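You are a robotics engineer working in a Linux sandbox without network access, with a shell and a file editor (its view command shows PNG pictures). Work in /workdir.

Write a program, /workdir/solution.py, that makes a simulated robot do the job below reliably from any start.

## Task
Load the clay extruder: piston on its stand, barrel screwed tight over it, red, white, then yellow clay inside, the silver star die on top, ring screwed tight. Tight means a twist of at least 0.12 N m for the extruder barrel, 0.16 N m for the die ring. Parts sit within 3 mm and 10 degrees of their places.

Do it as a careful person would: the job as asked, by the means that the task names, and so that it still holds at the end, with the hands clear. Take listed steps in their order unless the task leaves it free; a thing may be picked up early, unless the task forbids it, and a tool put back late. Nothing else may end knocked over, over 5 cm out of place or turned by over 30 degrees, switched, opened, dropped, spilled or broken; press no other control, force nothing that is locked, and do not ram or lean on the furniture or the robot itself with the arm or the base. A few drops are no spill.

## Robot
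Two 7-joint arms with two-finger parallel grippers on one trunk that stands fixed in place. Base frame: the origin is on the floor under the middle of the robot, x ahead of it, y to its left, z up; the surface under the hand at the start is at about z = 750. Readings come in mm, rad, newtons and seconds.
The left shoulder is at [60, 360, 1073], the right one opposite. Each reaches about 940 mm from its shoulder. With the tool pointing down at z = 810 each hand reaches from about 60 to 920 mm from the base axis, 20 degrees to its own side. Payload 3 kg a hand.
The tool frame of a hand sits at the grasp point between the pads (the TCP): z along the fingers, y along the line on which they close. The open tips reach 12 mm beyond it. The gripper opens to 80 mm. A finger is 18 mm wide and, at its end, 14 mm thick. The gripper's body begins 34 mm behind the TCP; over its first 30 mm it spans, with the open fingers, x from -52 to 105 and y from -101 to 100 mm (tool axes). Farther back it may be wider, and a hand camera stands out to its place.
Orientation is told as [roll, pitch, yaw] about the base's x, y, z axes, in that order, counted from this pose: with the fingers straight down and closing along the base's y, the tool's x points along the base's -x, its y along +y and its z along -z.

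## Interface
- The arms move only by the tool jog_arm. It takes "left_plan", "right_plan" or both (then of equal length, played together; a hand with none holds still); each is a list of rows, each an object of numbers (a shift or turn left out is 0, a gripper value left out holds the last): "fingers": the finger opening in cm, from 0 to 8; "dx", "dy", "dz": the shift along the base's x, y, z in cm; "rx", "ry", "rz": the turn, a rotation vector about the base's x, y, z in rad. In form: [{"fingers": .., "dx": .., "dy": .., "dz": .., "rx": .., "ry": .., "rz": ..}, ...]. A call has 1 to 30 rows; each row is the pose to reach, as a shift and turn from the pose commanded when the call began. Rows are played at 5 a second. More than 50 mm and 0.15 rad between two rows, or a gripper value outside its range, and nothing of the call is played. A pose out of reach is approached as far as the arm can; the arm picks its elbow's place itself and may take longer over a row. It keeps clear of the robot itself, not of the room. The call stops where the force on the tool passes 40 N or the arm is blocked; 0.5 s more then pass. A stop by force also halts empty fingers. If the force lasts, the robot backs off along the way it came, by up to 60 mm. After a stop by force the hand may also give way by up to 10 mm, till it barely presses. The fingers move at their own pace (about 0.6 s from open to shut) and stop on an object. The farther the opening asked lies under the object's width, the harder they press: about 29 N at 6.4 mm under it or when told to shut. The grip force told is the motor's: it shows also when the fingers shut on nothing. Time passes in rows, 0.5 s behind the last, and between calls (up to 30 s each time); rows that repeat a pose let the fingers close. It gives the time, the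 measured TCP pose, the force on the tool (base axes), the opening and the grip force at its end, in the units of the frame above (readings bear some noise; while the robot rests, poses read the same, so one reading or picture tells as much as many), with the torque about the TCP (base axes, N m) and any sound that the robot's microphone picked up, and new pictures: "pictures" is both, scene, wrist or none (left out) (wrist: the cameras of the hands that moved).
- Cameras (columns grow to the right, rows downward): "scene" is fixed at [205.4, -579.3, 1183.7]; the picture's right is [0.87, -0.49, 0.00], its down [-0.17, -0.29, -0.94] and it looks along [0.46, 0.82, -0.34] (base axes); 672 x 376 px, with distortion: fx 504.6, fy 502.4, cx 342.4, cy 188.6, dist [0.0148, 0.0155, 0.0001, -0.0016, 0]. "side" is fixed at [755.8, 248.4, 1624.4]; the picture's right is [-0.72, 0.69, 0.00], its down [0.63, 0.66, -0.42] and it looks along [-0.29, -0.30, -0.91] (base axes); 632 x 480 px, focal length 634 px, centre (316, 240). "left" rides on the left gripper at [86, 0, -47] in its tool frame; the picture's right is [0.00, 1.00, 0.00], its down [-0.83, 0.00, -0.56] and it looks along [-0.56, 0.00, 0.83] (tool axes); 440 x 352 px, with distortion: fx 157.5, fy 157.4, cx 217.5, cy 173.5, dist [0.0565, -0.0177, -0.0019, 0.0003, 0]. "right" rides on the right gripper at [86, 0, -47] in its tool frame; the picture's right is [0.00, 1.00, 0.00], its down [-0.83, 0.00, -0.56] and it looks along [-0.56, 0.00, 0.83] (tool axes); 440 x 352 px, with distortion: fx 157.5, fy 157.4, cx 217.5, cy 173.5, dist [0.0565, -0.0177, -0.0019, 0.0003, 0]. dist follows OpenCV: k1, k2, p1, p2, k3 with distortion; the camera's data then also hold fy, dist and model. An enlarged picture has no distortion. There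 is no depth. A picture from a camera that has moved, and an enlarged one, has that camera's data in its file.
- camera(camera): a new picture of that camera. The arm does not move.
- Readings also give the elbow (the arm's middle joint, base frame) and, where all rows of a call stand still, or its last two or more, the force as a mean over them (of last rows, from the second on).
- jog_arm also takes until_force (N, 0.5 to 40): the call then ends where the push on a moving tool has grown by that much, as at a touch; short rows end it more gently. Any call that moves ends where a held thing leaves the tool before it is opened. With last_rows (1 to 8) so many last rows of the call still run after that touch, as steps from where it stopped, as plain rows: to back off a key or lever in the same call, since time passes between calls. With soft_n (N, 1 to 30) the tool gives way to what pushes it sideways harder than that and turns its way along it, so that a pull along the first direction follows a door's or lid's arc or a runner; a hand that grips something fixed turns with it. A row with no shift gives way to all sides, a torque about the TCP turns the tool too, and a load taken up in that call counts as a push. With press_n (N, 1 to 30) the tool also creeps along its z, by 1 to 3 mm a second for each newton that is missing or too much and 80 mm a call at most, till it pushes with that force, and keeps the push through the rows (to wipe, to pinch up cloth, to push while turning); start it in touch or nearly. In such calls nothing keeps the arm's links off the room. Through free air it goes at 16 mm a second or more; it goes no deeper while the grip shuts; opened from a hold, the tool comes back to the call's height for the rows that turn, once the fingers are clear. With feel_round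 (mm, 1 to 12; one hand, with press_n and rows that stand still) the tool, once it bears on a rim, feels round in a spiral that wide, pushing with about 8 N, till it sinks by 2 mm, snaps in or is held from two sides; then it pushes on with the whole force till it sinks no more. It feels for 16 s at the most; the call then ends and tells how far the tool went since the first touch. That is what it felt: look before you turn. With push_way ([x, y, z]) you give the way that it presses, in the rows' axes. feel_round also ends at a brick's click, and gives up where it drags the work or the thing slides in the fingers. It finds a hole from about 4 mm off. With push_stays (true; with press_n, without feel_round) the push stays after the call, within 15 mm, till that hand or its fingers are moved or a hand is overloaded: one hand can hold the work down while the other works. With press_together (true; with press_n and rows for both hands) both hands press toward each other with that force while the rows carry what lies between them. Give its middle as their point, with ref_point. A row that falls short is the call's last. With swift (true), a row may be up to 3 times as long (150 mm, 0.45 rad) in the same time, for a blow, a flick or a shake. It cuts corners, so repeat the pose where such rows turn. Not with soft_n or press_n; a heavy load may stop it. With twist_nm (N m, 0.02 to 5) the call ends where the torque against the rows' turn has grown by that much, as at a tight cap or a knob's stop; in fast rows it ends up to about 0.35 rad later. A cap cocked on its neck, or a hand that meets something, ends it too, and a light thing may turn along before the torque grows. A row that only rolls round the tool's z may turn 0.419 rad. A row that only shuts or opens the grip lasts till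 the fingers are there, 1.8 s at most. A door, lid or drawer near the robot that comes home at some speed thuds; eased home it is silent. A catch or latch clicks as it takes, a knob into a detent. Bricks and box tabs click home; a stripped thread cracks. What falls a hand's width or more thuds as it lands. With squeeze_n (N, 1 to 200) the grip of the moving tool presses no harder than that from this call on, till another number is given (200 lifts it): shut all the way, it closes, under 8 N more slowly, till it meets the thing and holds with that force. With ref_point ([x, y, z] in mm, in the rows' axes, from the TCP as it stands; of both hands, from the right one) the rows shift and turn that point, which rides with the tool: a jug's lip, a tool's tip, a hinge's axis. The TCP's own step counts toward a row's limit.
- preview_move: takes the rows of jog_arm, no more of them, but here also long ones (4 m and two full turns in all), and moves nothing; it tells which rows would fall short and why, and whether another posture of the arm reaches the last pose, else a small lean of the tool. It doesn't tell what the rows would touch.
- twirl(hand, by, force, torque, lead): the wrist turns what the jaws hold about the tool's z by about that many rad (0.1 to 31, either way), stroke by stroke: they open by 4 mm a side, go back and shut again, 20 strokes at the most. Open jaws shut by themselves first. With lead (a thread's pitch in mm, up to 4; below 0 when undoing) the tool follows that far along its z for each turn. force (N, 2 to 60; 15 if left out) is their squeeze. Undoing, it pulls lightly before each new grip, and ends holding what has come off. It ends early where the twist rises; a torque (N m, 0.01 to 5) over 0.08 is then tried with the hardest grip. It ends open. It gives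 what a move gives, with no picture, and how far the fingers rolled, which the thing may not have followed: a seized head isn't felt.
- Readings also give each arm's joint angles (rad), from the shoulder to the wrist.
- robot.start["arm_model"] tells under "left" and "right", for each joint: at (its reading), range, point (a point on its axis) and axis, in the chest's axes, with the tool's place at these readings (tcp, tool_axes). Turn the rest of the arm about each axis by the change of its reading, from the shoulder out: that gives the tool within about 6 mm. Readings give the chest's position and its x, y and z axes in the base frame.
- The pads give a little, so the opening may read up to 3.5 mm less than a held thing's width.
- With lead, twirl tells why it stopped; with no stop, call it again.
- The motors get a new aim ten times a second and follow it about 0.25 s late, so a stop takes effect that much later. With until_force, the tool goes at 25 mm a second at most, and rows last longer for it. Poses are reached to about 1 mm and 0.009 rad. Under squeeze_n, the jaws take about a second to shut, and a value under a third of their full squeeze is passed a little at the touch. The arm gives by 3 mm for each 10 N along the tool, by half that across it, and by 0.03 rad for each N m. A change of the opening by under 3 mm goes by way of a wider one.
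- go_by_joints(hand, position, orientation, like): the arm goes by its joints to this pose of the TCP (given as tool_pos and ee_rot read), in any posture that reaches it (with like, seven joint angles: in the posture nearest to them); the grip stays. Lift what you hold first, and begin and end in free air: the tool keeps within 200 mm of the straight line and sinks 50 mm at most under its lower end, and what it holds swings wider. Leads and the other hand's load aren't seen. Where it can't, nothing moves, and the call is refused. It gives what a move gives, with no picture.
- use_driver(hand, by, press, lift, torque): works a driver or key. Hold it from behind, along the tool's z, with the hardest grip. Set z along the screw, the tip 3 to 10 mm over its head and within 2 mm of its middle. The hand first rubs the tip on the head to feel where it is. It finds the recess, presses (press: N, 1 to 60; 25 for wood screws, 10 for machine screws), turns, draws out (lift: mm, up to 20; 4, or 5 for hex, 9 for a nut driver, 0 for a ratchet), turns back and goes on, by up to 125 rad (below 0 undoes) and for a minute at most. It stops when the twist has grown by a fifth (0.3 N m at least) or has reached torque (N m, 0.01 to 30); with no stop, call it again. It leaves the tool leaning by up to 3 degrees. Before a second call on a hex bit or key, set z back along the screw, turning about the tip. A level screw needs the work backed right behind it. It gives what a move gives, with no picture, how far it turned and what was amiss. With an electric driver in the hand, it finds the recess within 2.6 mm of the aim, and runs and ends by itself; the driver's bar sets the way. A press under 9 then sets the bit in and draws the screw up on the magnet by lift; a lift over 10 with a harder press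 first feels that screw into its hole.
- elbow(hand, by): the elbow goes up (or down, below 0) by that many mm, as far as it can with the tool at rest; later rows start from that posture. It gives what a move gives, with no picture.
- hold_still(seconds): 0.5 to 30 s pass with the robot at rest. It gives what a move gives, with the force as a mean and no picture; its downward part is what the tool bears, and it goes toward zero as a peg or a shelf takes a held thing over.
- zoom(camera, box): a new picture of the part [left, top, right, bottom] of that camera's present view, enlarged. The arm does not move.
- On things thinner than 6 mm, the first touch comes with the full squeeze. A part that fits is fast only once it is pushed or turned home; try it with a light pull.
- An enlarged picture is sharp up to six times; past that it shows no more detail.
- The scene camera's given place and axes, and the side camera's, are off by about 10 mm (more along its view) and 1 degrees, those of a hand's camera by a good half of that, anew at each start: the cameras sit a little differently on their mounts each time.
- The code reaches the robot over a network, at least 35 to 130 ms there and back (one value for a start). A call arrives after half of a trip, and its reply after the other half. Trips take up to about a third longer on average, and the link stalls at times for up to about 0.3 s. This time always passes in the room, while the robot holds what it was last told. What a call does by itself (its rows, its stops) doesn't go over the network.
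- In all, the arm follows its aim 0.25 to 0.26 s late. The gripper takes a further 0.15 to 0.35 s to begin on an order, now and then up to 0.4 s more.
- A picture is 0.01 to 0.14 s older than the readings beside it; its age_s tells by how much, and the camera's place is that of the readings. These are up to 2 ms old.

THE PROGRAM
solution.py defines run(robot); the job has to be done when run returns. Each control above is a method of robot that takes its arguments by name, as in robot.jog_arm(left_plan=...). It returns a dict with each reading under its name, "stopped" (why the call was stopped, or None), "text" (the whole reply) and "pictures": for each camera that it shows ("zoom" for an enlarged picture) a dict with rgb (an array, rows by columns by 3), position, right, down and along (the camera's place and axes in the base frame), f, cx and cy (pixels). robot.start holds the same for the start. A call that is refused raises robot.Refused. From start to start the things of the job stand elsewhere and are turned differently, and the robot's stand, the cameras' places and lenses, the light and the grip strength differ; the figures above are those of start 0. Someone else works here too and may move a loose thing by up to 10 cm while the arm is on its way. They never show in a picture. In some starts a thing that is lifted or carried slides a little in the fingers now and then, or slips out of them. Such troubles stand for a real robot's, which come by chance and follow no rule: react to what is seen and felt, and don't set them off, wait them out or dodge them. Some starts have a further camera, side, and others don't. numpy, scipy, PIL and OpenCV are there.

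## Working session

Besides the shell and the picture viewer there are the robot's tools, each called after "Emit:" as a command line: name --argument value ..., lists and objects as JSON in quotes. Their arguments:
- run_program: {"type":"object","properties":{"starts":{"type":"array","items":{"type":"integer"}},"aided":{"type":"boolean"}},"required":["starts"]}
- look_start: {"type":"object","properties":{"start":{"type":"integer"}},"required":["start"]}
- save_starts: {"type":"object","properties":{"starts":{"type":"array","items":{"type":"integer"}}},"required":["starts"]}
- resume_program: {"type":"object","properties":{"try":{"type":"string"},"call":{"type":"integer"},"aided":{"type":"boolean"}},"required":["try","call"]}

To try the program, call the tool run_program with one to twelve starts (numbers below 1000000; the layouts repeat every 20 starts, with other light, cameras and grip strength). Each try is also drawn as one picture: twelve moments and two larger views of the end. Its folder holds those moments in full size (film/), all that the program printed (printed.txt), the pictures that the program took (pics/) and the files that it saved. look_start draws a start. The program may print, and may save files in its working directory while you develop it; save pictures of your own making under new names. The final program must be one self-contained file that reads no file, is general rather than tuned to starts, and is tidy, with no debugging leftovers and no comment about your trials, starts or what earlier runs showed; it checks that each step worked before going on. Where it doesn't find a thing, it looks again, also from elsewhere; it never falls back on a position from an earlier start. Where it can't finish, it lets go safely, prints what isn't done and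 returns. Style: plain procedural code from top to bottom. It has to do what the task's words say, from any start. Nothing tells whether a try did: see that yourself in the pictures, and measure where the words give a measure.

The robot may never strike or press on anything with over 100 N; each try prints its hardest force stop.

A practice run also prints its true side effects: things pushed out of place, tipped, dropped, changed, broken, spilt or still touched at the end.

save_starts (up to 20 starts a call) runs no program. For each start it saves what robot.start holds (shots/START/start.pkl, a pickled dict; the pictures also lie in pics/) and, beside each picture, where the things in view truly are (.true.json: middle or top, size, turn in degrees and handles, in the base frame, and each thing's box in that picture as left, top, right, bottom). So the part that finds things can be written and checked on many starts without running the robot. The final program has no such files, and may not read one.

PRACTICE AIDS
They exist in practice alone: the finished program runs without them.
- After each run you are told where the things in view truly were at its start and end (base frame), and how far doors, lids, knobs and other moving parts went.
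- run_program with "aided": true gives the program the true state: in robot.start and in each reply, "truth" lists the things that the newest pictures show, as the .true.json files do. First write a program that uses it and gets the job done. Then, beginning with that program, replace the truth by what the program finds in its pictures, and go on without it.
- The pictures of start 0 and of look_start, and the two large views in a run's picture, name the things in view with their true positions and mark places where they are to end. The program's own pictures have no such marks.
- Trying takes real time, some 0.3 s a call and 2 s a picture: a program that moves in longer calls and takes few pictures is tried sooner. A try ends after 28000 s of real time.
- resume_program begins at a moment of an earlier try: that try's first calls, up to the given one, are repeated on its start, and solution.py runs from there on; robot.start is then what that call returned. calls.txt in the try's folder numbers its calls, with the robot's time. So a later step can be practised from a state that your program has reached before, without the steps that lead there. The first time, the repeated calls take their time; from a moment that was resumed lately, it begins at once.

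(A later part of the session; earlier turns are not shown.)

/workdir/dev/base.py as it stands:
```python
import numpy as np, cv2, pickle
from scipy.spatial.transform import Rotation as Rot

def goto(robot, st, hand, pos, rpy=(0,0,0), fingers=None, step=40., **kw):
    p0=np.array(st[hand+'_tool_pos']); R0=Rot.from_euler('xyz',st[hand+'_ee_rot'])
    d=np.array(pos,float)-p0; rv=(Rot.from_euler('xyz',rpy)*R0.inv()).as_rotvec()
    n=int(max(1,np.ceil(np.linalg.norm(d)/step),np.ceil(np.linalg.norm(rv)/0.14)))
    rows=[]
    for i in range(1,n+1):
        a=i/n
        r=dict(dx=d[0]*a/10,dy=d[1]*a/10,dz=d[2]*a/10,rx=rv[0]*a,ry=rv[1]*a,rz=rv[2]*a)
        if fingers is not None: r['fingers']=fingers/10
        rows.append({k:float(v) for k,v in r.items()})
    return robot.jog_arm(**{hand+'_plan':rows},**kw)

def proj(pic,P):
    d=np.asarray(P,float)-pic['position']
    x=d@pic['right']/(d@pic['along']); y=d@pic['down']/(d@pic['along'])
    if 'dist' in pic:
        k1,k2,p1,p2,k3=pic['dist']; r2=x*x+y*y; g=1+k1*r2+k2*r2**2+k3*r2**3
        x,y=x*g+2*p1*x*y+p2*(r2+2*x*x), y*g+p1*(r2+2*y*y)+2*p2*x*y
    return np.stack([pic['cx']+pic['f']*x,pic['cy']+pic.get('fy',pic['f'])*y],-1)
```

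```bash
cd /workdir; ls runs/002_start0 runs/002_start0/pics; cat runs/002_start0/calls.txt; cut -c1-1500 runs/002_start0/printed.txt | head -40
cat > dev/sheet.py <<'EOF'
import sys,cv2,numpy as np,os
def sheet(files,out,cols=3,w=None):
    ims=[cv2.imread(f) for f in files]
    if w: ims=[cv2.resize(i,(w,int(i.shape[0]*w/i.shape[1])),interpolation=cv2.INTER_AREA if w<i.shape[1] else cv2.INTER_CUBIC) for i in ims]
    H=max(i.shape[0] for i in ims);W=max(i.shape[1] for i in ims)
    rows=(len(ims)+cols-1)//cols
    S=np.zeros((rows*H,cols*W,3),np.uint8)
    for k,(i,f) in enumerate(zip(ims,files)):
        i=i.copy(); cv2.putText(i,os.path.basename(f)[:-4],(3,14),0,0.5,(0,0,255),1)
        S[k//cols*H:k//cols*H+i.shape[0],k%cols*W:k%cols*W+i.shape[1]]=i
    cv2.imwrite(out,S)
if __name__=='__main__':
    sheet(sys.argv[4:],sys.argv[1],int(sys.argv[2]),int(sys.argv[3]))
EOF
python3 dev/sheet.py view/a.png 3 0 runs/002_start0/pics/*zoom*.png
```

```text
runs/002_start0:
calls.txt
film
film.png
pics
printed.txt
solution.py

runs/002_start0/pics:
000_left.json
000_left.png
000_right.json
000_right.png
000_scene.json
000_scene.png
000_side.json
000_side.png
001_zoom.json
001_zoom.png
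002_zoom.json
002_zoom.png
003_right.json
003_right.png
004_zoom.json
004_zoom.png
005_zoom.json
005_zoom.png
006_right.json
006_right.png
007_zoom.json
007_zoom.png
008_zoom.json
008_zoom.png
010_zoom.json
010_zoom.png
013_left.json
013_left.png
015_zoom.json
015_zoom.png
016_zoom.json
016_zoom.png
1 0.1 s zoom
2 0.3 s zoom
3 2.3 s jog_arm
4 2.5 s zoom
5 2.6 s zoom
6 4.8 s jog_arm
7 5.0 s zoom
8 5.2 s zoom
9 5.3 s zoom
10 7.9 s jog_arm
11 9.7 s jog_arm
12 10.8 s jog_arm
13 10.9 s zoom
14 11.0 s zoom
[{'name': 'piston', 'centre': [739.0, 104.0, 766.0], 'size': [22.0, 22.0, 14.0], 'yaw': 81.0, 'tilt': 0, 'foot_top_z': [759.0, 773.0]}, {'name': 'clay slug', 'centre': [601.0, 109.0, 767.0], 'size': [21.0, 21.0, 16.0], 'yaw': -100.0, 'tilt': 0, 'foot_top_z': [759.0, 775.0]}, {'name': 'clay slug', 'centre': [594.0, -111.0, 767.0], 'size': [21.0, 21.0, 16.0], 'yaw': -56.0, 'tilt': 0, 'foot_top_z': [759.0, 775.0]}, {'name': 'clay slug', 'centre': [664.0, 182.0, 767.0], 'size': [21.0, 21.0, 16.0], 'yaw': -147.0, 'tilt': 0, 'foot_top_z': [759.0, 775.0]}, {'name': 'star die', 'centre': [698.0, -138.0, 770.0], 'size': [26.0, 26.0, 22.0], 'yaw': -134.0, 'tilt': 0, 'foot_top_z': [759.0, 781.0]}, {'name': 'extruder barrel', 'centre': [597.0, 32.0, 798.0], 'size': [30.0, 30.0, 79.0], 'yaw': -24.0, 'tilt': 0, 'foot_top_z': [759.0, 838.0]}, {'name': 'die ring', 'centre': [599.0, 188.0, 766.0], 'size': [36.0, 36.0, 14.0], 'yaw': -43.0, 'tilt': 0, 'foot_top_z': [759.0, 773.0]}, {'name': 'square die', 'centre': [635.0, -148.0, 770.0], 'size': [26.0, 26.0, 22.0], 'yaw': -90.0, 'tilt': 0, 'foot_top_z': [759.0, 781.0]}, {'name': 'notebook', 'centre': [615.0, 385.0, 756.0], 'size': [155.0, 210.0, 13.0], 'yaw': 7.0, 'tilt': 0, 'foot_top_z': [750.0, 763.0]}, {'name': 'scale power key', 'centre':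 [781.0, -324.0, 772.0], 'handles': [[781.0, -324.0, 773.0]], 'moves': 'slides', 'axis': [0.0, 0.0, -1.0], 'now': -0.0, 'shut_open': [0.0, 2.0]}, {'name': 'extruder stand', 'centre': [705.0, 20.0, 809.0], '
scene [345, 195, 506, 285] {'position': array([ 205.4, -579.3, 1183.7]), 'right': array([ 0.8705, -0.4922,  0.    ]), 'down': array([-0.1664, -0.2943, -0.9411]), 'along': array([ 0.4632,  0.8192, -0.3381]), 'f': 2106.4, 'cx': -10.9, 'cy': -26.7, 'age_s': 0.039, 'rgb': (378, 672, 3)} 4.17 times; it has an f, cx and cy of its own
side [156, 309, 288, 409] {'position': array([ 755.8,  248.4, 1624.4]), 'right': array([-0.7233,  0.6906,  0.    ]), 'down': array([ 0.628 ,  0.6577, -0.416 ]), 'along': array([-0.2873, -0.3009, -0.9094]), 'f': 3036.9, 'cx': 766.1, 'cy': -329.8, 'age_s': 0.05, 'rgb': (480, 632, 3)} 4.79 times; it has an f, cx and cy of its own
time_s: 2.3
left_tool_pos: [539.3, 274.7, 1116.2]
left_ee_rot: [0.0, 0.0, 0.0]
left_force: [0.3, 0.6, 0.6]
left_moment: [0.05, -0.02, 0.01]
left_width: 79.9
left_finger_force: 0.1
left_joint angles: [0.082, -0.213, 0.087, 2.19, 0.019, 1.164, 0.159]
left_elbow: [75.1, 352.6, 1398.6]
right_tool_pos: [661.2, -9.3, 932.2]
right_ee_rot: [-0.002, 0.002, -0.002]
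right_force: [-0.1, -0.2, 0.7]
right_moment: [0.01, 0.01, 0.0]
right_width: 80.1
right_finger_force: 0.0
right_joint angles: [0.393, 0.6, 0.166, 1.576, -0.113, 0.977, 0.595]
right_elbow: [283.6, -253.2, 1287.4]
right joints allow a turn about the tool's z of: [1.571, -4.538]
chest position: [-0.2, -0.3, 1073.1]
chest axes: [[1.0, 0.0, 0.0002], [0.0, 1.0, 0.0002], [-0.0002, -0.0002, 1.0]]
right [186, 148, 299, 238] {'position': array([575.8,  -9.2, 978.9]), 'right': array([-7.e-04,  1.e+00, -4.e-04]), 'down': array([0.8282, 0.0009, 0.5603]), 'along': array([ 0.5603, -0.    , -0.8282]), 'f': 617.0, 'cx': 124.1, 'cy': 99.5, 'age_s': 0.034, 'rgb': (351, 440, 3)} 3.92 times; it has an f, cx and cy of its own
right [210, 49, 323, 139] {'position': array([575.5,  -9.3, 979.6]), 'right': array([-4.e-04,  1.e+00,  4.e-04]), 'down': array([8.276e-01, 1.000e-04, 5.614e-01]), 'along': array([ 5.614e-01,  6.000e-04, -8.276e-01]), 'f': 627.4, 'cx': 29.6, 'cy': 482.7, 'age_s': 0.041, 'rgb': (351, 440, 3)} 3.98 times; it has an f, cx and cy of its own
right [172, 156, 247, 216] {'position': array([ 603.5, -130.8,  886.7]), 'right': array([-4.e-04,  1.e+00,  5.e-04]), 'down': array([0.8275, 0.    , 0.5613]), 'along': array([ 5.613e-01,  6.000e-04, -8.275e-01]), 'f': 923.0, 'cx': 266.4, 'cy': 102.2, 'age_s': 0.053, 'rgb': (351, 440, 3)} 5.86 times; it has an f, cx and cy of its own
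right [155, 88, 230, 148] {'position': array([ 603.5, -130.8,  886.7]), 'right': array([-3.e-04,  1.e+00,  5.e-04]), 'down': array([0.8276, 0.    , 0.5613]), 'along': array([ 5.613e-01,  6.000e-04, -8.276e-01]), 'f': 932.1, 'cx': 366.2, 'cy': 498.3, 'age_s': 0.037, 'rgb': (351, 440, 3)} 5.92 times; it has an f, cx and cy of its own
right [215, 12, 290, 72] {'position': array([ 603.5, -130.8,  886.7]), 'right': array([-3.e-04,  1.e+00,  5.e-04]), 'down': array([0.8275, 0.    , 0.5613]), 'along': array([ 5.613e-01,  6.000e-04, -8.275e-01]), 'f': 951.7, 'cx': 14.7, 'cy': 940.6, 'age_s': 0.031, 'rgb': (351, 440, 3)} 6.04 times; it has an f, cx and cy of its own
left [180, 153, 255, 213] {'position': array([513.1, 187.5, 876.8]), 'right': array([-3.0e-04,  1.0e+00,  1.1e-03]), 'down': array([ 8.281e-01, -4.000e-04,  5.606e-01]), 'along': array([ 0.5606,  0.0011, -0.8281]), 'f': 921.7, 'cx': 219.9, 'cy': 119.9, 'age_s': 0.026, 'rgb': (351, 440, 3)} 5.85 times; it has an f, cx and cy of its own
left [118, 234, 193, 294] {'position': array([512.9, 187.6, 876.9]), 'right': array([-1.e-04,  1.e+00,  1.e-03]), 'down': array([ 8.278e-01, -4.000e-04,  5.611e-01]), 'along': array([ 0.5611,  0.0009, -0.8278]), 'f': 943.0, 'cx': 583.1, 'cy': -355.4, 'age_s': 0.023, 'rgb': (351, 440, 3)} 5.99 times; it has an f, cx and cy of its own
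Traceback (most recent call last):
  File "solution.py", line 55, in run
    zoom_at(robot,'left',p,[700,20,820],45)
    ~~~~~~~^^^^^^^^^^^^^^^^^^^^^^^^^^^^^^^^
  File "solution.py", line 28, in zoom_at
    r=robot.zoom(camera=cam,box=box)
```

View /workdir/view/a.png

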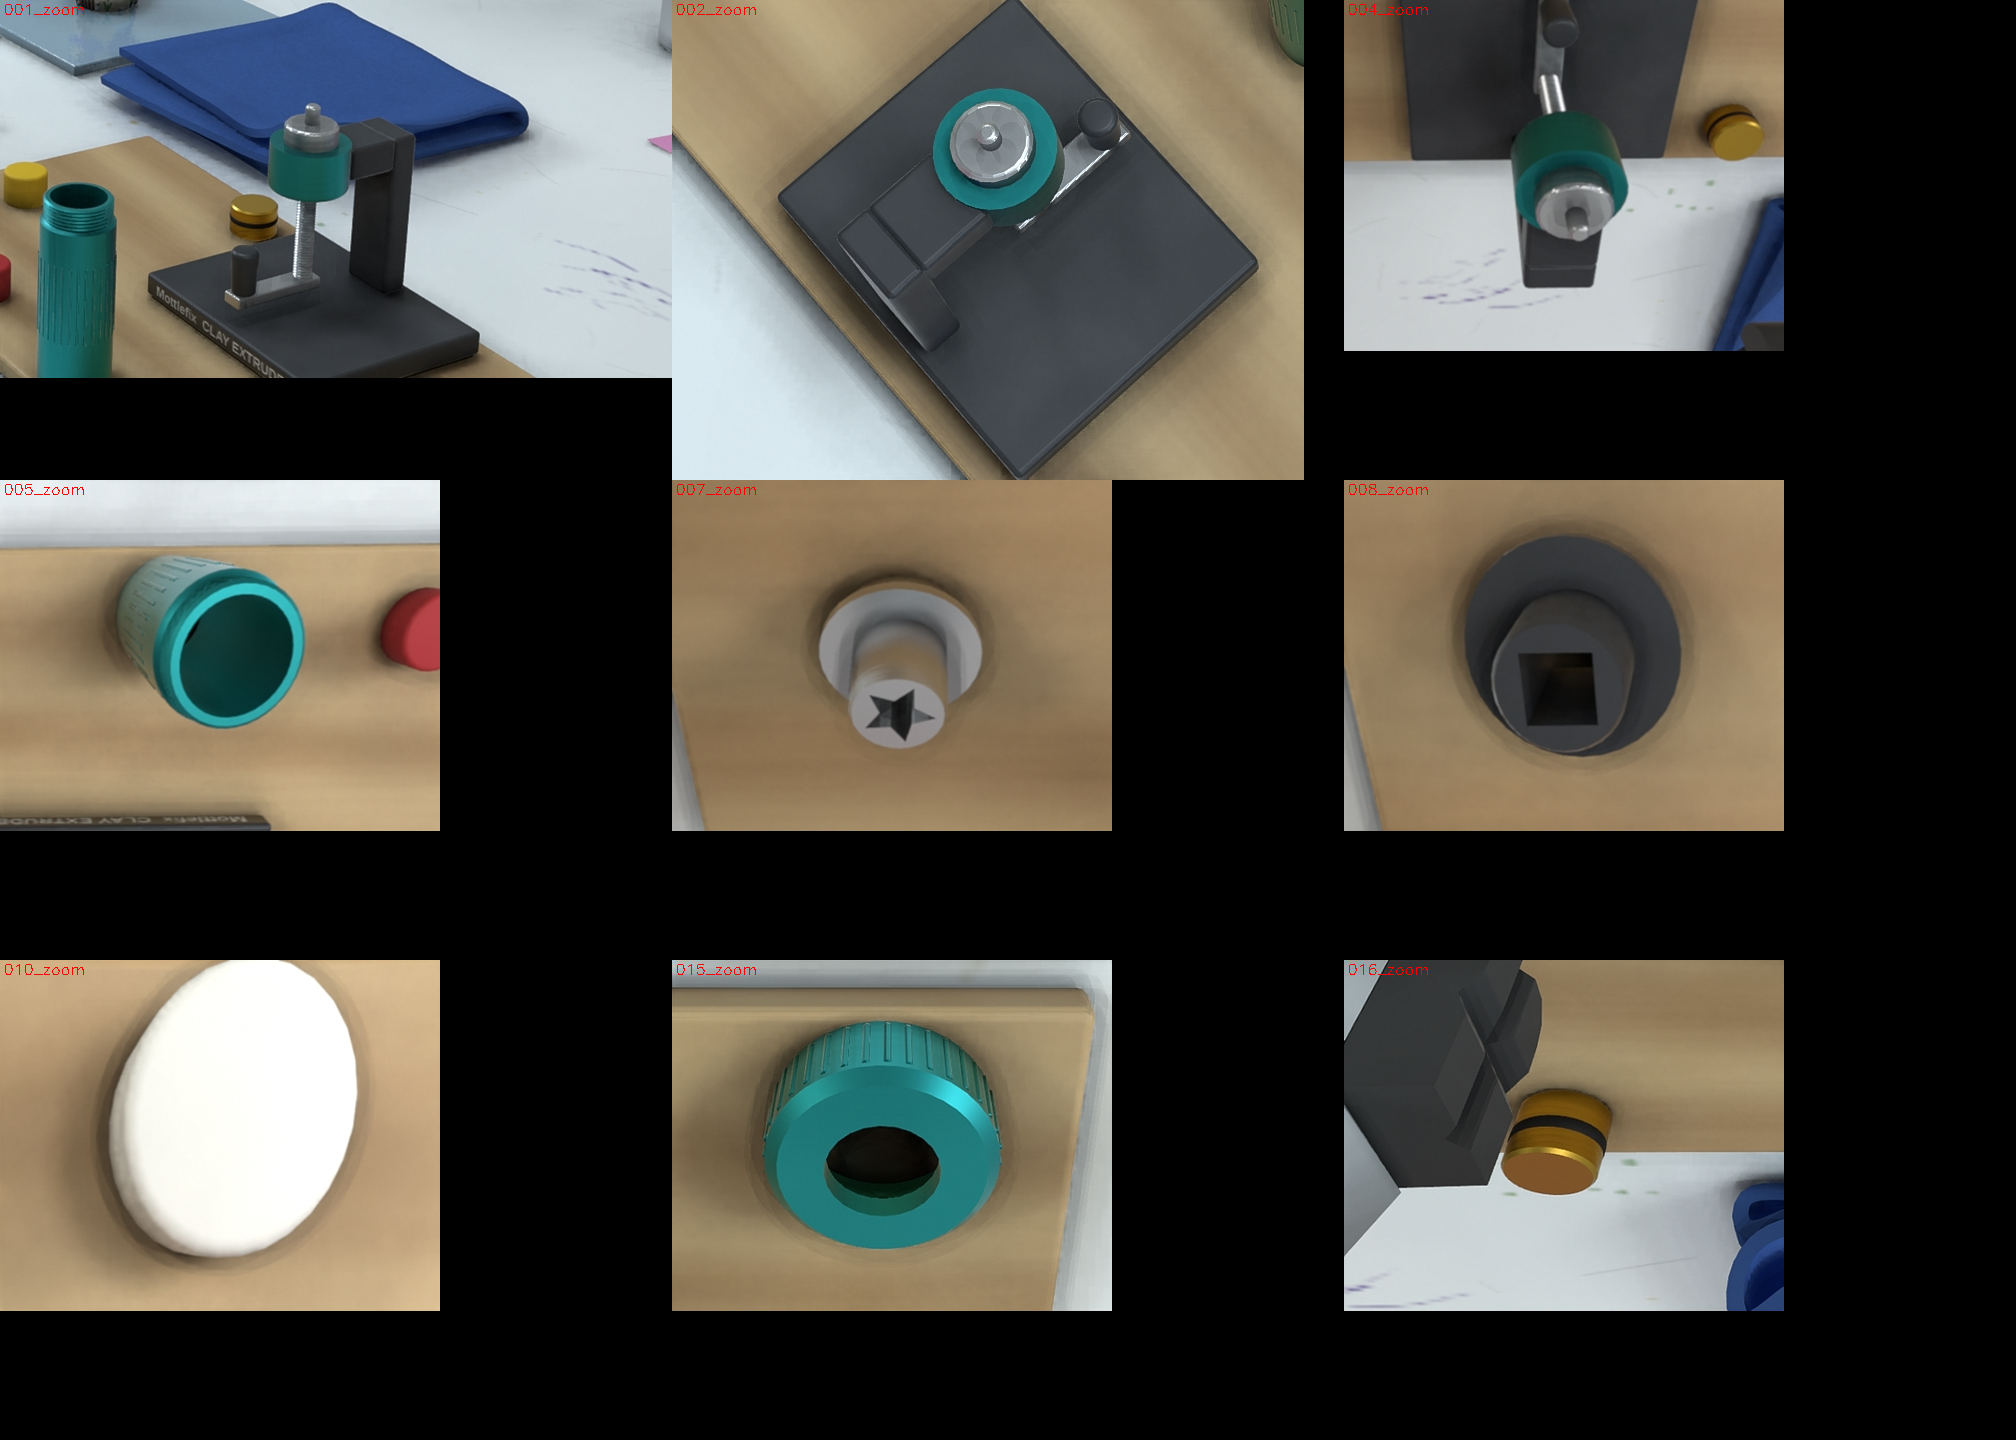

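```bash
cd /workdir; cat >> dev/base.py <<'EOF'

def zoom_at(robot,cam,pic,P,half):
    u,v=proj(pic,P); H,W=pic['rgb'].shape[:2]
    a=half*W/H
    u=np.clip(u,a,W-a); v=np.clip(v,half,H-half)
    box=[int(u-a),int(v-half),int(u+a),int(v+half)]
    r=robot.zoom(camera=cam,box=box)
    z=r['pictures']['zoom']
    return z
def show(st,hand,tag=''):
    print(tag,'t',st.get('time_s'),'pos',st[hand+'_tool_pos'],'rot',st[hand+'_ee_rot'],'F',st[hand+'_force'],'M',st[hand+'_moment'],'w',st[hand+'_width'],st[hand+'_finger_force'],'stopped',st['stopped'])
def truth(st,names=None):
    for t in st.get('truth',[]):
        if 'size' in t and (names is None or any(n in t['name'] for n in names)): print('   T',t['name'],t['centre'],t['yaw'],t['tilt'],t['foot_top_z'],{k:v for k,v in t.items() if k not in ('name','centre','yaw','tilt','foot_top_z','size','box')})
def settle(robot,st,hand,pos,rpy=(0,0,0),n=2):
    for i in range(n):
        st=robot.hold_still(seconds=0.5); show(st,hand,'hold')
        st=goto(robot,st,hand,pos,rpy); show(st,hand,'corr')
    return st
EOF
cat dev/base.py > solution.py; cat >> solution.py <<'EOF'

def run(robot):
    st=robot.start
    h='right'
    st=goto(robot,st,h,[660,-10,930]); show(st,h)
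    for i in range(4):
        st=robot.hold_still(seconds=0.5); show(st,h)
    print(st['text'])
    st=settle(robot,st,h,[660,-10,930])
    r=robot.camera(camera=h); print(r.keys(), r['text'])
    # low side-on view of the stand
    st=goto(robot,st,h,[640,-150,930],[0,0,1.2]); show(st,h)
    R=Rot.from_euler('z',1.2)*Rot.from_euler('y',-0.75)
    st=goto(robot,st,h,[680,-50,830+60],R.as_euler('xyz')); show(st,h)
    st=robot.hold_still(seconds=1); show(st,h)
    p=robot.camera(camera=h)['pictures'][h]
    zoom_at(robot,h,p,[700,20,845],40)
    zoom_at(robot,h,p,[700,20,810],70)
    zoom_at(robot,h,p,[597,32,800],70)
    zoom_at(robot,h,p,[597,32,830],30)
EOF
```

```text
(no output)
```

Emit:
run_program --starts '[0]' --aided true

```text
start 0: the program ran to its end; ended at 18 s after 18 calls; force stops 0; side effects: none; picture: runs/003_start0/film.png
truly, at the start (base frame, mm): piston middle [739.0, 104.0, 766.0], turned 81.0 degrees; clay slug middle [601.0, 109.0, 767.0], turned -100.0 degrees; clay slug middle [594.0, -111.0, 767.0], turned -56.0 degrees; clay slug middle [664.0, 182.0, 767.0], turned -147.0 degrees; star die middle [698.0, -138.0, 770.0], turned -134.0 degrees; extruder barrel middle [597.0, 32.0, 798.0], turned -24.0 degrees; die ring middle [599.0, 188.0, 766.0], turned -43.0 degrees; square die middle [635.0, -148.0, 770.0], turned -90.0 degrees; notebook middle [615.0, 385.0, 756.0], turned 7.0 degrees; scale power key middle [781.0, -324.0, 772.0], slid to -0.0 (shut 0.0, open 2.0); extruder stand middle [705.0, 20.0, 809.0], turned -90.0 degrees; clay work board middle [670.0, 20.0, 754.0], turned -90.0 degrees; scale tare key middle [778.0, -418.0, 772.0], slid to -0.0 (shut 0.0, open 2.0)
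truly, at the end (base frame, mm): piston middle [739.0, 104.0, 766.0], turned 81.0 degrees; clay slug middle [601.0, 109.0, 767.0], turned -100.0 degrees; clay slug middle [594.0, -111.0, 767.0], turned -56.0 degrees; clay slug middle [664.0, 182.0, 767.0], turned -147.0 degrees; star die middle [698.0, -138.0, 770.0], turned -134.0 degrees; extruder barrel middle [597.0, 32.0, 798.0], turned -24.0 degrees; die ring middle [599.0, 188.0, 766.0], turned -43.0 degrees; extruder stand middle [705.0, 20.0, 809.0], turned -90.0 degrees; clay work board middle [670.0, 20.0, 754.0], turned -90.0 degrees; square die middle [635.0, -148.0, 770.0], turned -90.0 degrees; scale power key middle [781.0, -324.0, 772.0], slid to -0.0 (shut 0.0, open 2.0); microfibre cloth middle [865.0, 218.0, 761.0], its own corners [[789.0, 301.0, 753.0], [785.0, 291.0, 759.0], [773.0, 286.0, 762.0], [795.0, 302.0, 770.0]], 27% lying open; notebook middle [615.0, 385.0, 756.0], turned 7.0 degrees; digital scale middle [848.0, -373.0, 762.0], turned -92.0 degrees; scale tare key middle [778.0, -418.0, 772.0], slid to -0.0 (shut 0.0, open 2.0)
truly, parts that move: scale power key slides from 0 (shut) to 2 (open) mm: -0 at the start, -0 to -0 on the way, -0 at the end; scale tare key slides from 0 (shut) to 2 (open) mm: -0 at the start, -0 to -0 on the way, -0 at the end
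 t 2.0 pos [660.8, -8.9, 931.9] rot [-0.002, 0.002, -0.002] F [0.0, -0.1, 0.5] M [0.0, 0.01, 0.0] w 80.1 0.0 stopped None
 t 3.2 pos [660.8, -9.0, 931.9] rot [0.0, 0.001, 0.0] F [-0.8, 0.5, -0.5] M [0.01, -0.01, -0.01] w 80.1 0.0 stopped None
 t 4.4 pos [660.8, -9.0, 931.9] rot [0.0, 0.001, 0.0] F [0.0, 0.1, -0.5] M [0.04, -0.02, 0.0] w 80.1 0.1 stopped None
 t 5.6 pos [660.9, -9.0, 931.9] rot [0.0, 0.001, 0.0] F [0.6, 0.7, -1.0] M [-0.02, 0.0, -0.01] w 80.1 0.0 stopped None
 t 6.7 pos [660.8, -9.0, 931.9] rot [0.0, 0.001, 0.0] F [0.3, -0.4, 0.0] M [0.03, 0.02, -0.03] w 80.1 0.1 stopped None
time_s: 6.7
left_tool_pos: [539.6, 274.9, 1116.1]
left_ee_rot: [0.0, 0.0, 0.0]
left_force: [1.0, -0.6, -0.2]
left_mean force: [0.06, 0.12, 0.37]
left_moment: [0.0, -0.01, 0.0]
left_width: 79.9
left_finger_force: 0.1
left_joint angles: [0.082, -0.213, 0.087, 2.19, 0.021, 1.164, 0.159]
left_elbow: [75.1, 352.6, 1398.6]
right_tool_pos: [660.8, -9.0, 931.9]
right_ee_rot: [0.0, 0.001, 0.0]
right_force: [0.3, -0.4, 0.0]
right_mean force: [0.02, -0.13, -0.08]
right_moment: [0.03, 0.02, -0.03]
right_width: 80.1
right_finger_force: 0.1
right_joint angles: [0.393, 0.599, 0.166, 1.581, -0.113, 0.97, 0.593]
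right_elbow: [281.4, -252.9, 1285.9]
chest position: [-0.0, -0.1, 1073.1]
chest axes: [[1.0, 0.0, 0.0], [0.0, 1.0, 0.0], [0.0, 0.0, 1.0]]
hold t 7.9 pos [660.8, -9.0, 931.9] rot [0.0, 0.001, 0.0] F [0.1, 0.2, 0.0] M [0.0, 0.04, 0.02] w 80.1 0.1 stopped None
corr t 8.7 pos [659.4, -9.7, 929.8] rot [0.0, 0.001, 0.0] F [1.4, 0.5, 0.2] M [0.01, -0.01, -0.03] w 80.1 0.1 stopped None
hold t 9.8 pos [659.6, -9.8, 929.9] rot [0.0, 0.001, 0.0] F [-0.5, 0.1, 0.2] M [0.0, -0.01, -0.04] w 80.1 0.0 stopped None
corr t 10.7 pos [659.5, -10.0, 929.0] rot [0.0, 0.001, 0.0] F [0.2, -0.5, -1.2] M [0.04, 0.01, 0.01] w 80.1 0.0 stopped None
dict_keys(['stopped', 'text', 'taken', 'truth', 'pictures']) taken
 t 13.3 pos [640.4, -150.4, 929.6] rot [0.0, -0.01, 1.204] F [-0.1, -0.8, -0.7] M [-0.04, -0.03, 0.0] w 80.1 0.1 stopped None
 t 15.1 pos [679.4, -50.1, 889.6] rot [0.002, -0.738, 1.196] F [-0.1, 0.5, 1.1] M [-0.07, 0.01, -0.03] w 80.1 0.1 stopped None
 t 16.8 pos [679.4, -50.2, 888.9] rot [0.006, -0.74, 1.192] F [-0.5, 0.2, -1.2] M [0.02, -0.01, 0.02] w 80.1 0.1 stopped None
```

```bash
cd /workdir; ls runs/003_start0/pics; python3 dev/sheet.py view/a.png 3 660 runs/003_start0/pics/0[0-9][1-9]_right.png runs/003_start0/pics/*zoom*.png
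```

```text
000_left.json
000_left.png
000_right.json
000_right.png
000_scene.json
000_scene.png
000_side.json
000_side.png
012_right.json
012_right.png
017_right.json
017_right.png
018_zoom.json
018_zoom.png
019_zoom.json
019_zoom.png
020_zoom.json
020_zoom.png
021_zoom.json
021_zoom.png
```

View /workdir/view/a.png

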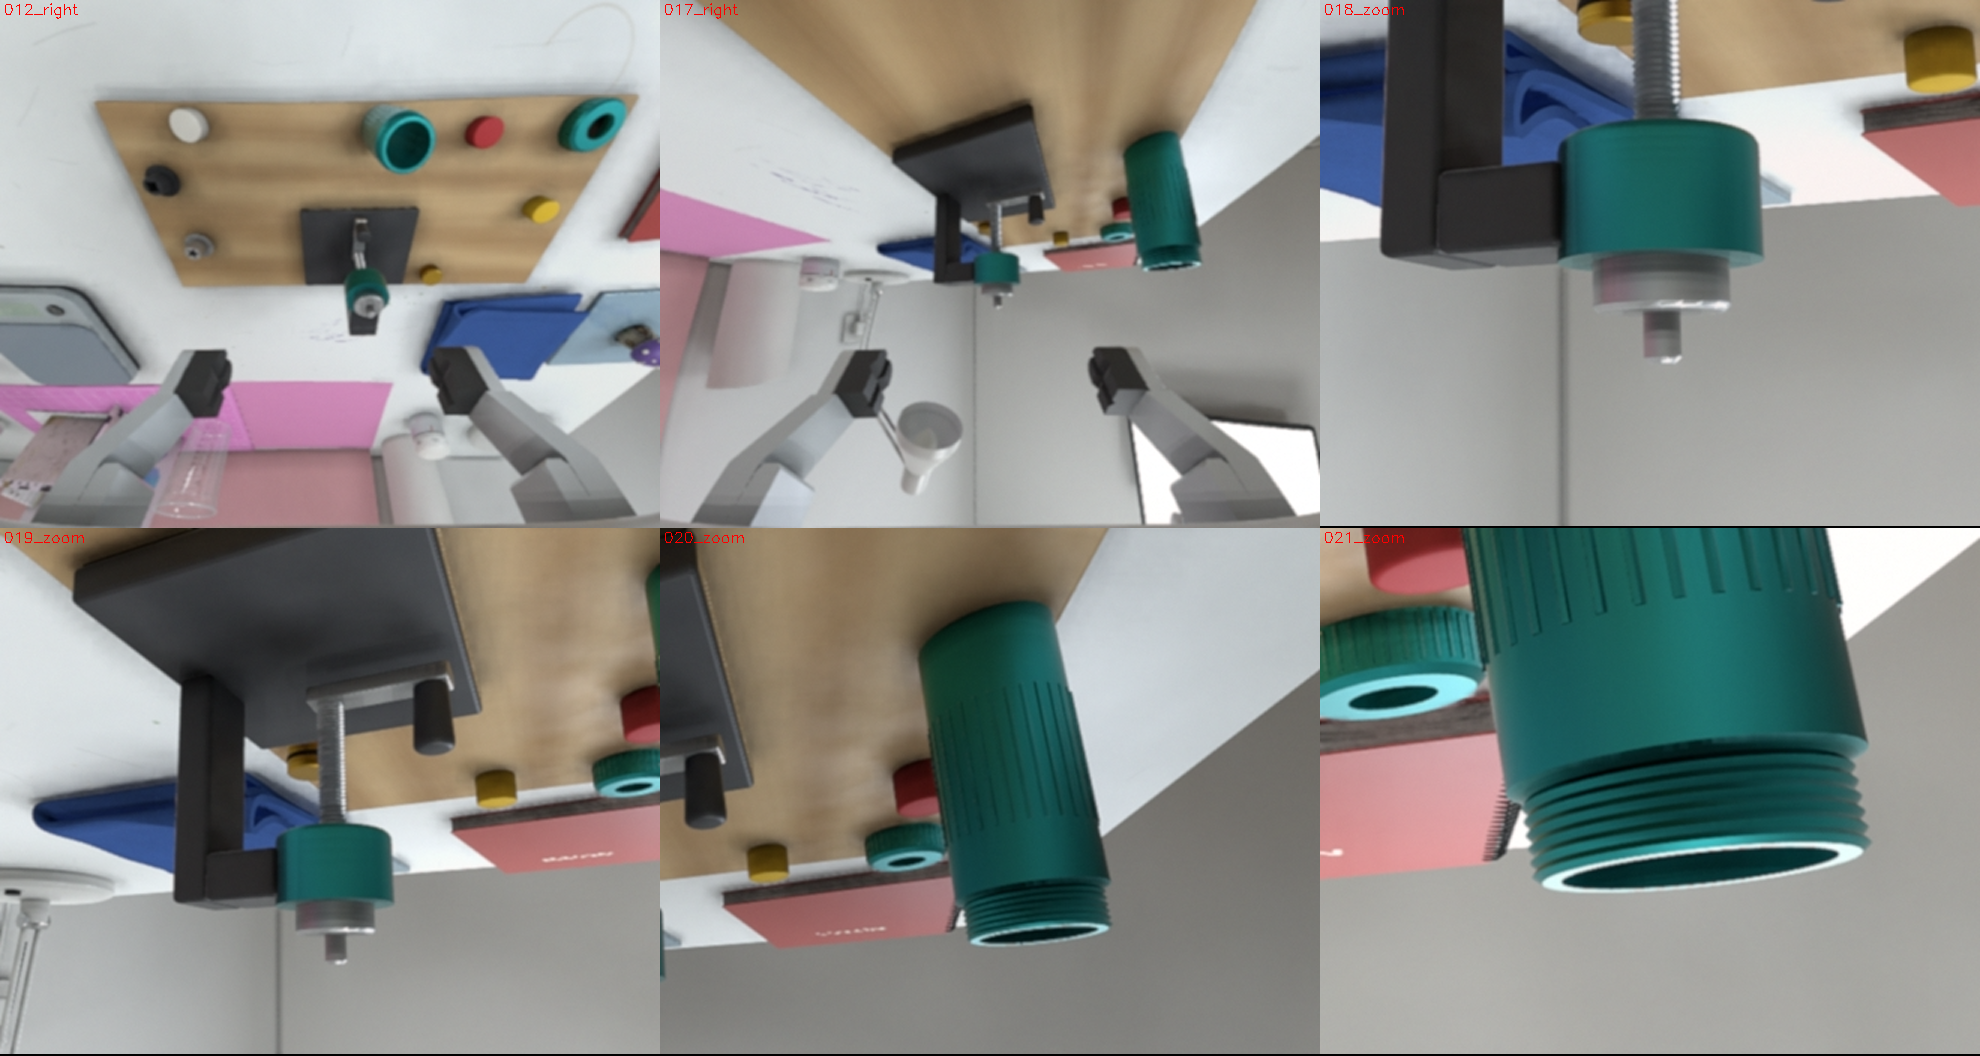

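```bash
cd /workdir; cat >> dev/base.py <<'EOF'
R0=np.diag([-1.,1,-1])
def rpy_of(yaw,pitch=0,roll=0):
    return (Rot.from_euler('z',yaw)*Rot.from_euler('y',pitch)*Rot.from_euler('x',roll)).as_euler('xyz')
def tool_R(rpy): return Rot.from_euler('xyz',rpy).as_matrix()@R0
def still(robot,hand,n=2): return robot.jog_arm(**{hand+'_plan':[{'dx':0.}]*n})
def pic_at(robot,hand,P,size,cam):
    """zoom round point P; cam: a full picture dict with the present pose"""
    d=np.linalg.norm(np.asarray(P)-cam['position']); depth=(np.asarray(P)-cam['position'])@cam['along']
    return zoom_at(robot,hand,cam,P,max(29,size/2*157.5*d/depth**2))
def cam_now(st,hand,start):
    p=dict(start['pictures'][hand]); Ra=tool_R(start[hand+'_ee_rot']); Rb=tool_R(st[hand+'_ee_rot']); D=Rb@Ra.T
    p['position']=np.array(st[hand+'_tool_pos'])+D@(p['position']-start[hand+'_tool_pos'])
    for k in ('right','down','along'): p[k]=D@p[k]
    return p
EOF
cat dev/base.py > solution.py; cat >> solution.py <<'EOF'

def run(robot):
    st=robot.start
    data=[]
    T={}
    for t in st['truth']:
        T.setdefault(t['name'],[]).append(np.array(t['centre']))
    C=T['extruder stand'][0]+[-5,0,35]
    for h,s in (('right',1),('left',-1)):
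        for yaw,pitch,roll,d in ((0,0,0,100),(0,0,0,50),(0,-0.45,0,55),(0,0.35,0,70),(0.8,0,0,55),(1.57,0,0,50),(1.57,-0.4,0,60),(2.4,0,0,50),(3.1,0,0,55),(1.57,0,0.3,70),(0,0,-0.3,70)):
            rpy=rpy_of(s*yaw,pitch,s*roll)
            P=C-tool_R(rpy)[:,2]*d
            st=goto(robot,st,h,P,rpy); st=robot.hold_still(seconds=0.5); show(st,h,str(P.round(1)))
            z=pic_at(robot,h,C,55,cam_now(st,h,robot.start))
            data.append(dict(hand=h,name='stand',pic=z,pos=st[h+'_tool_pos'],rot=st[h+'_ee_rot'],truth=C))
        if h=='right':
            st=goto(robot,st,h,C+[0,0,80]); show(st,h,'small moves')
            for i in range(5):
                st=still(robot,h,1); show(st,h,'zero')
            for d in ((.03,0,0),(.03,0,0),(.03,0,0),(-.03,0,0),(-.03,0,0),(0,.03,0),(0,.03,0),(0,-.03,0),(0,-.03,0),(0,0,-1),(0,0,-1),(0,0,.5),(0,0,.5)):
                st=robot.jog_arm(right_plan=[dict(dx=d[0],dy=d[1],dz=d[2])]); show(st,h,str(d))
        st=goto(robot,st,h,[600,-s*100,950])
        for name in ('piston','clay slug','star die','extruder barrel','die ring','square die'):
            for c in T[name]:
                if (c[1]-C[1])*s>0: continue
                top=c+[0,0,32 if 'barrel' in name else 0]
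                for yaw,pitch in ((0,0),(1.57,0),(0.8,-0.4)):
                    rpy=rpy_of(s*yaw,pitch)
                    P=top-tool_R(rpy)[:,2]*(80 if 'barrel' not in name else 50)
                    P[2]=max(P[2],860)
                    st=goto(robot,st,h,P,rpy); st=robot.hold_still(seconds=0.5)
                    z=pic_at(robot,h,top,50,cam_now(st,h,robot.start))
                    data.append(dict(hand=h,name=name,pic=z,pos=st[h+'_tool_pos'],rot=st[h+'_ee_rot'],truth=c))
                st=goto(robot,st,h,[P[0],P[1],920],rpy)
        st=goto(robot,st,h,[550,-s*300,1000])
    pickle.dump(data,open('calib0.pkl','wb'))
EOF
```

```text
(no output)
```

Emit:
run_program --starts '[0]' --aided true

```text
start 0: the program ran to its end; ended at 200 s after 169 calls; force stops 0; side effects: none; picture: runs/004_start0/film.png
truly, at the start (base frame, mm): piston middle [739.0, 104.0, 766.0], turned 81.0 degrees; clay slug middle [601.0, 109.0, 767.0], turned -100.0 degrees; clay slug middle [594.0, -111.0, 767.0], turned -56.0 degrees; clay slug middle [664.0, 182.0, 767.0], turned -147.0 degrees; star die middle [698.0, -138.0, 770.0], turned -134.0 degrees; extruder barrel middle [597.0, 32.0, 798.0], turned -24.0 degrees; die ring middle [599.0, 188.0, 766.0], turned -43.0 degrees; square die middle [635.0, -148.0, 770.0], turned -90.0 degrees; notebook middle [615.0, 385.0, 756.0], turned 7.0 degrees; scale power key middle [781.0, -324.0, 772.0], slid to -0.0 (shut 0.0, open 2.0); extruder stand middle [705.0, 20.0, 809.0], turned -90.0 degrees; clay work board middle [670.0, 20.0, 754.0], turned -90.0 degrees; scale tare key middle [778.0, -418.0, 772.0], slid to -0.0 (shut 0.0, open 2.0)
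truly, at the end (base frame, mm): piston middle [739.0, 104.0, 766.0], turned 81.0 degrees; clay slug middle [601.0, 109.0, 767.0], turned -100.0 degrees; clay slug middle [594.0, -111.0, 767.0], turned -56.0 degrees; clay slug middle [664.0, 182.0, 767.0], turned -147.0 degrees; star die middle [698.0, -138.0, 770.0], turned -134.0 degrees; extruder barrel middle [597.0, 32.0, 798.0], turned -24.0 degrees; die ring middle [599.0, 188.0, 766.0], turned -43.0 degrees; notebook middle [615.0, 385.0, 756.0], turned 7.0 degrees; square die middle [635.0, -148.0, 770.0], turned -90.0 degrees; scale power key middle [781.0, -324.0, 772.0], slid to -0.0 (shut 0.0, open 2.0); scale tare key middle [778.0, -418.0, 772.0], slid to -0.0 (shut 0.0, open 2.0); unbaked clay toadstool middle [850.0, 400.0, 782.0], turned -70.0 degrees; extruder stand middle [705.0, 20.0, 809.0], turned -90.0 degrees; clay work board middle [670.0, 20.0, 754.0], turned -90.0 degrees; digital scale middle [848.0, -373.0, 762.0], turned -92.0 degrees; baking tile middle [850.0, 400.0, 753.0], turned -87.0 degrees
truly, parts that move: scale power key slides from 0 (shut) to 2 (open) mm: -0 at the start, -0 to -0 on the way, -0 at the end; scale tare key slides from 0 (shut) to 2 (open) mm: -0 at the start, -0 to -0 on the way, -0 at the end; top pedestal drawer slides from 0 (shut) to 455 (open) mm: 0 at the start, 0 to 0 on the way, 0 at the end
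9] rot [0.002, -0.002, 0.004] F [0.0, -0.6, 0.1] M [0.0, 0.01, 0.03] w 80.1 0.1 stopped None
(0, -0.03, 0) t 51.4 pos [700.0, 21.8, 922.8] rot [0.002, -0.002, 0.004] F [0.8, -0.3, -0.1] M [-0.01, -0.03, 0.01] w 80.1 0.2 stopped None
(0, -0.03, 0) t 52.2 pos [700.9, 21.4, 922.5] rot [0.002, -0.002, 0.004] F [0.0, 1.0, -0.9] M [0.01, 0.0, -0.01] w 80.1 0.1 stopped None
(0, 0, -1) t 53.1 pos [700.9, 20.9, 913.7] rot [0.002, -0.002, 0.004] F [0.8, -0.1, 0.7] M [0.0, -0.01, -0.01] w 80.1 0.0 stopped None
(0, 0, -1) t 53.9 pos [701.5, 21.9, 902.9] rot [0.002, -0.002, 0.004] F [0.3, 0.5, -0.6] M [-0.02, -0.02, -0.01] w 80.1 0.2 stopped None
(0, 0, 0.5) t 54.7 pos [701.4, 22.0, 907.8] rot [0.002, -0.002, 0.004] F [-0.1, 0.1, -0.6] M [0.01, -0.02, 0.0] w 80.1 0.1 stopped None
(0, 0, 0.5) t 55.6 pos [701.1, 21.4, 912.8] rot [0.002, -0.002, 0.004] F [0.0, -0.3, -0.8] M [0.0, 0.01, 0.0] w 80.1 0.1 stopped None
[700.  20. 944.] t 99.8 pos [700.5, 19.0, 946.2] rot [0.0, 0.0, 0.0] F [-0.5, -0.2, 0.2] M [-0.01, 0.01, -0.03] w 79.9 0.1 stopped None
[700.  20. 894.] t 102.2 pos [700.5, 20.5, 891.6] rot [0.0, 0.0, 0.0] F [-0.1, -0.1, -1.0] M [0.01, -0.01, 0.03] w 79.9 0.1 stopped None
[676.1  20.  893.5] t 105.0 pos [674.9, 20.1, 893.2] rot [0.003, -0.449, -0.002] F [0.5, 0.1, 0.7] M [0.01, 0.01, -0.02] w 79.9 0.2 stopped None
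[724.   20.  909.8] t 108.3 pos [721.7, 20.4, 909.3] rot [-0.005, 0.311, -0.004] F [-0.4, 0.4, 1.0] M [0.0, 0.01, -0.04] w 79.9 0.0 stopped None
[700.  20. 899.] t 111.9 pos [699.6, 19.0, 899.1] rot [-0.002, 0.006, -0.796] F [-0.1, -0.2, 0.4] M [0.01, -0.01, -0.01] w 79.9 0.1 stopped None
[700.  20. 894.] t 115.1 pos [700.9, 21.5, 894.6] rot [0.005, 0.002, -1.566] F [0.0, -0.3, -0.4] M [0.04, 0.01, -0.02] w 79.9 0.1 stopped None
[700.   43.4 899.3] t 117.6 pos [700.3, 42.3, 899.3] rot [-0.002, -0.399, -1.571] F [0.1, -0.7, -0.4] M [0.0, 0.02, -0.04] w 79.9 0.0 stopped None
[700.  20. 894.] t 121.0 pos [700.2, 20.4, 893.5] rot [0.004, -0.002, -2.4] F [0.7, 0.5, 0.2] M [-0.04, 0.01, 0.01] w 79.9 0.1 stopped None
[700.  20. 899.] t 124.1 pos [699.6, 20.5, 899.5] rot [-0.003, -0.003, -3.103] F [0.1, -0.4, -0.2] M [0.07, -0.02, -0.03] w 79.9 0.1 stopped None
[720.7  20.  910.9] t 128.4 pos [719.8, 19.5, 911.9] rot [-0.302, 0.004, -1.571] F [0.2, 0.0, -0.1] M [-0.03, 0.03, 0.0] w 79.9 0.0 stopped None
[ 7.000e+02 -7.000e-01  9.109e+02] t 132.8 pos [701.2, -1.1, 909.8] rot [0.304, -0.002, -0.002] F [0.9, 1.3, -0.4] M [0.0, 0.0, -0.03] w 79.9 0.1 stopped None
```

```bash
cd /workdir; head -32 runs/004_start0/printed.txt | cut -c1-130; ls . runs/004_start0; python3 -c "
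import pickle,cv2,numpy as np,glob
D=pickle.load(open(glob.glob('**/calib0.pkl',recursive=True)[0],'rb'))
def sh(D,out,cols):
    ims=[cv2.resize(d['pic']['rgb'][:,:,::-1],(330,264),interpolation=cv2.INTER_AREA) for d in D]
    while len(ims)%cols: ims.append(ims[0]*0)
    cv2.imwrite(out,np.vstack([np.hstack(ims[i:i+cols]) for i in range(0,len(ims),cols)]))
sh([d for d in D if d['name']=='stand'],'view/a.png',6)
sh([d for d in D if d['name']!='stand'],'view/b.png',6)
"
```

```text
[700.  20. 944.] t 4.1 pos [701.0, 18.5, 946.8] rot [0.0, 0.001, 0.0] F [-0.8, 0.5, -0.5] M [0.01, -0.01, -0.01] w 80.1 0.0 stoppe
[700.  20. 894.] t 7.2 pos [698.7, 21.6, 892.5] rot [0.0, 0.001, 0.0] F [0.4, -0.4, -0.9] M [0.0, 0.04, -0.02] w 80.1 0.0 stopped 
[676.1  20.  893.5] t 10.0 pos [676.9, 20.1, 893.4] rot [0.0, -0.454, 0.0] F [0.3, 0.0, 0.0] M [0.02, 0.01, 0.01] w 80.1 0.0 stopp
[724.   20.  909.8] t 13.5 pos [716.4, 19.8, 907.1] rot [0.002, 0.251, 0.004] F [0.2, 0.1, -0.1] M [-0.02, -0.02, -0.03] w 80.1 0.
[700.  20. 899.] t 16.7 pos [699.5, 19.7, 898.9] rot [-0.004, 0.0, 0.799] F [0.4, -0.4, -0.3] M [0.0, 0.0, 0.01] w 80.1 0.0 stoppe
[700.  20. 894.] t 19.9 pos [700.0, 19.3, 893.6] rot [0.002, 0.002, 1.567] F [-1.0, -0.4, -0.5] M [0.0, 0.01, -0.03] w 80.1 0.2 st
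[700.   -3.4 899.3] t 22.7 pos [700.4, -3.1, 899.4] rot [0.002, -0.403, 1.566] F [0.2, 0.3, -0.2] M [-0.03, -0.02, -0.02] w 80.1 0
[700.  20. 894.] t 26.3 pos [700.4, 19.4, 894.5] rot [-0.002, 0.0, 2.402] F [0.0, -0.3, 0.2] M [0.03, 0.02, 0.03] w 80.1 0.2 stopp
[700.  20. 899.] t 29.2 pos [699.3, 20.9, 899.4] rot [0.003, 0.002, 3.103] F [-0.4, 0.1, -0.4] M [0.0, 0.0, 0.0] w 80.1 0.0 stoppe
[720.7  20.  910.9] t 33.1 pos [715.1, 19.4, 907.7] rot [0.232, -0.042, 1.932] F [0.2, 0.4, -1.0] M [0.0, 0.04, 0.0] w 80.1 0.0 st
[700.   40.7 910.9] t 38.1 pos [698.8, 40.5, 911.3] rot [-0.298, 0.0, 0.0] F [0.6, -0.3, -0.5] M [0.0, 0.01, -0.02] w 80.1 0.1 sto
small moves t 40.4 pos [700.0, 19.6, 923.2] rot [0.002, -0.002, 0.004] F [-0.2, 0.6, -0.4] M [0.0, 0.0, -0.03] w 80.1 0.0 stopped 
zero t 41.2 pos [700.0, 19.5, 923.1] rot [0.002, -0.002, 0.004] F [0.4, -0.5, 0.8] M [0.02, 0.0, -0.01] w 80.1 0.1 stopped None
zero t 42.0 pos [700.0, 19.5, 923.1] rot [0.002, -0.002, 0.004] F [-0.8, -0.3, -0.5] M [-0.01, 0.0, -0.01] w 80.1 0.1 stopped None
zero t 42.9 pos [700.1, 19.5, 923.1] rot [0.002, -0.002, 0.004] F [0.7, -0.1, -0.4] M [0.01, 0.0, -0.05] w 80.1 0.1 stopped None
zero t 43.7 pos [700.1, 19.5, 923.1] rot [0.002, -0.002, 0.004] F [0.0, -0.3, -0.6] M [-0.01, 0.02, -0.04] w 80.1 0.0 stopped None
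zero t 44.5 pos [700.0, 19.5, 923.1] rot [0.002, -0.002, 0.004] F [-0.6, 0.1, -0.2] M [0.02, 0.0, -0.03] w 80.1 0.0 stopped None
(0.03, 0, 0) t 45.4 pos [700.0, 19.5, 923.1] rot [0.002, -0.002, 0.004] F [0.0, 0.4, 0.0] M [-0.01, -0.01, -0.02] w 80.1 0.0 stopp
(0.03, 0, 0) t 46.2 pos [700.3, 20.4, 923.0] rot [0.002, -0.002, 0.004] F [0.7, 0.2, 0.2] M [0.0, -0.02, 0.01] w 80.1 0.0 stopped 
(0.03, 0, 0) t 47.0 pos [700.3, 20.3, 923.1] rot [0.002, -0.002, 0.004] F [-0.7, 0.5, -0.1] M [0.01, 0.04, 0.0] w 80.1 0.1 stopped
(-0.03, 0, 0) t 47.9 pos [700.3, 20.4, 923.1] rot [0.002, -0.002, 0.004] F [-0.3, -0.4, 0.0] M [-0.01, -0.03, 0.01] w 80.1 0.0 sto
(-0.03, 0, 0) t 48.9 pos [700.3, 20.4, 923.1] rot [0.002, -0.002, 0.004] F [0.2, -0.2, -0.1] M [-0.03, 0.01, -0.02] w 80.1 0.1 sto
(0, 0.03, 0) t 49.7 pos [700.4, 20.4, 921.9] rot [0.002, -0.002, 0.004] F [-0.3, 0.4, 0.1] M [-0.01, -0.03, 0.01] w 80.1 0.0 stopp
(0, 0.03, 0) t 50.5 pos [700.0, 21.8, 922.9] rot [0.002, -0.002, 0.004] F [0.0, -0.6, 0.1] M [0.0, 0.01, 0.03] w 80.1 0.1 stopped 
(0, -0.03, 0) t 51.4 pos [700.0, 21.8, 922.8] rot [0.002, -0.002, 0.004] F [0.8, -0.3, -0.1] M [-0.01, -0.03, 0.01] w 80.1 0.2 sto
(0, -0.03, 0) t 52.2 pos [700.9, 21.4, 922.5] rot [0.002, -0.002, 0.004] F [0.0, 1.0, -0.9] M [0.01, 0.0, -0.01] w 80.1 0.1 stoppe
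(0, 0, -1) t 53.1 pos [700.9, 20.9, 913.7] rot [0.002, -0.002, 0.004] F [0.8, -0.1, 0.7] M [0.0, -0.01, -0.01] w 80.1 0.0 stopped 
(0, 0, -1) t 53.9 pos [701.5, 21.9, 902.9] rot [0.002, -0.002, 0.004] F [0.3, 0.5, -0.6] M [-0.02, -0.02, -0.01] w 80.1 0.2 stoppe
(0, 0, 0.5) t 54.7 pos [701.4, 22.0, 907.8] rot [0.002, -0.002, 0.004] F [-0.1, 0.1, -0.6] M [0.01, -0.02, 0.0] w 80.1 0.1 stopped
(0, 0, 0.5) t 55.6 pos [701.1, 21.4, 912.8] rot [0.002, -0.002, 0.004] F [0.0, -0.3, -0.8] M [0.0, 0.01, 0.0] w 80.1 0.1 stopped N
[700.  20. 944.] t 99.8 pos [700.5, 19.0, 946.2] rot [0.0, 0.0, 0.0] F [-0.5, -0.2, 0.2] M [-0.01, 0.01, -0.03] w 79.9 0.1 stopped
[700.  20. 894.] t 102.2 pos [700.5, 20.5, 891.6] rot [0.0, 0.0, 0.0] F [-0.1, -0.1, -1.0] M [0.01, -0.01, 0.03] w 79.9 0.1 stoppe
.:
dev
pics
runs
shots
solution.py
start0
view

runs/004_start0:
calib0.pkl
calls.txt
film
film.png
pics
printed.txt
solution.py
```

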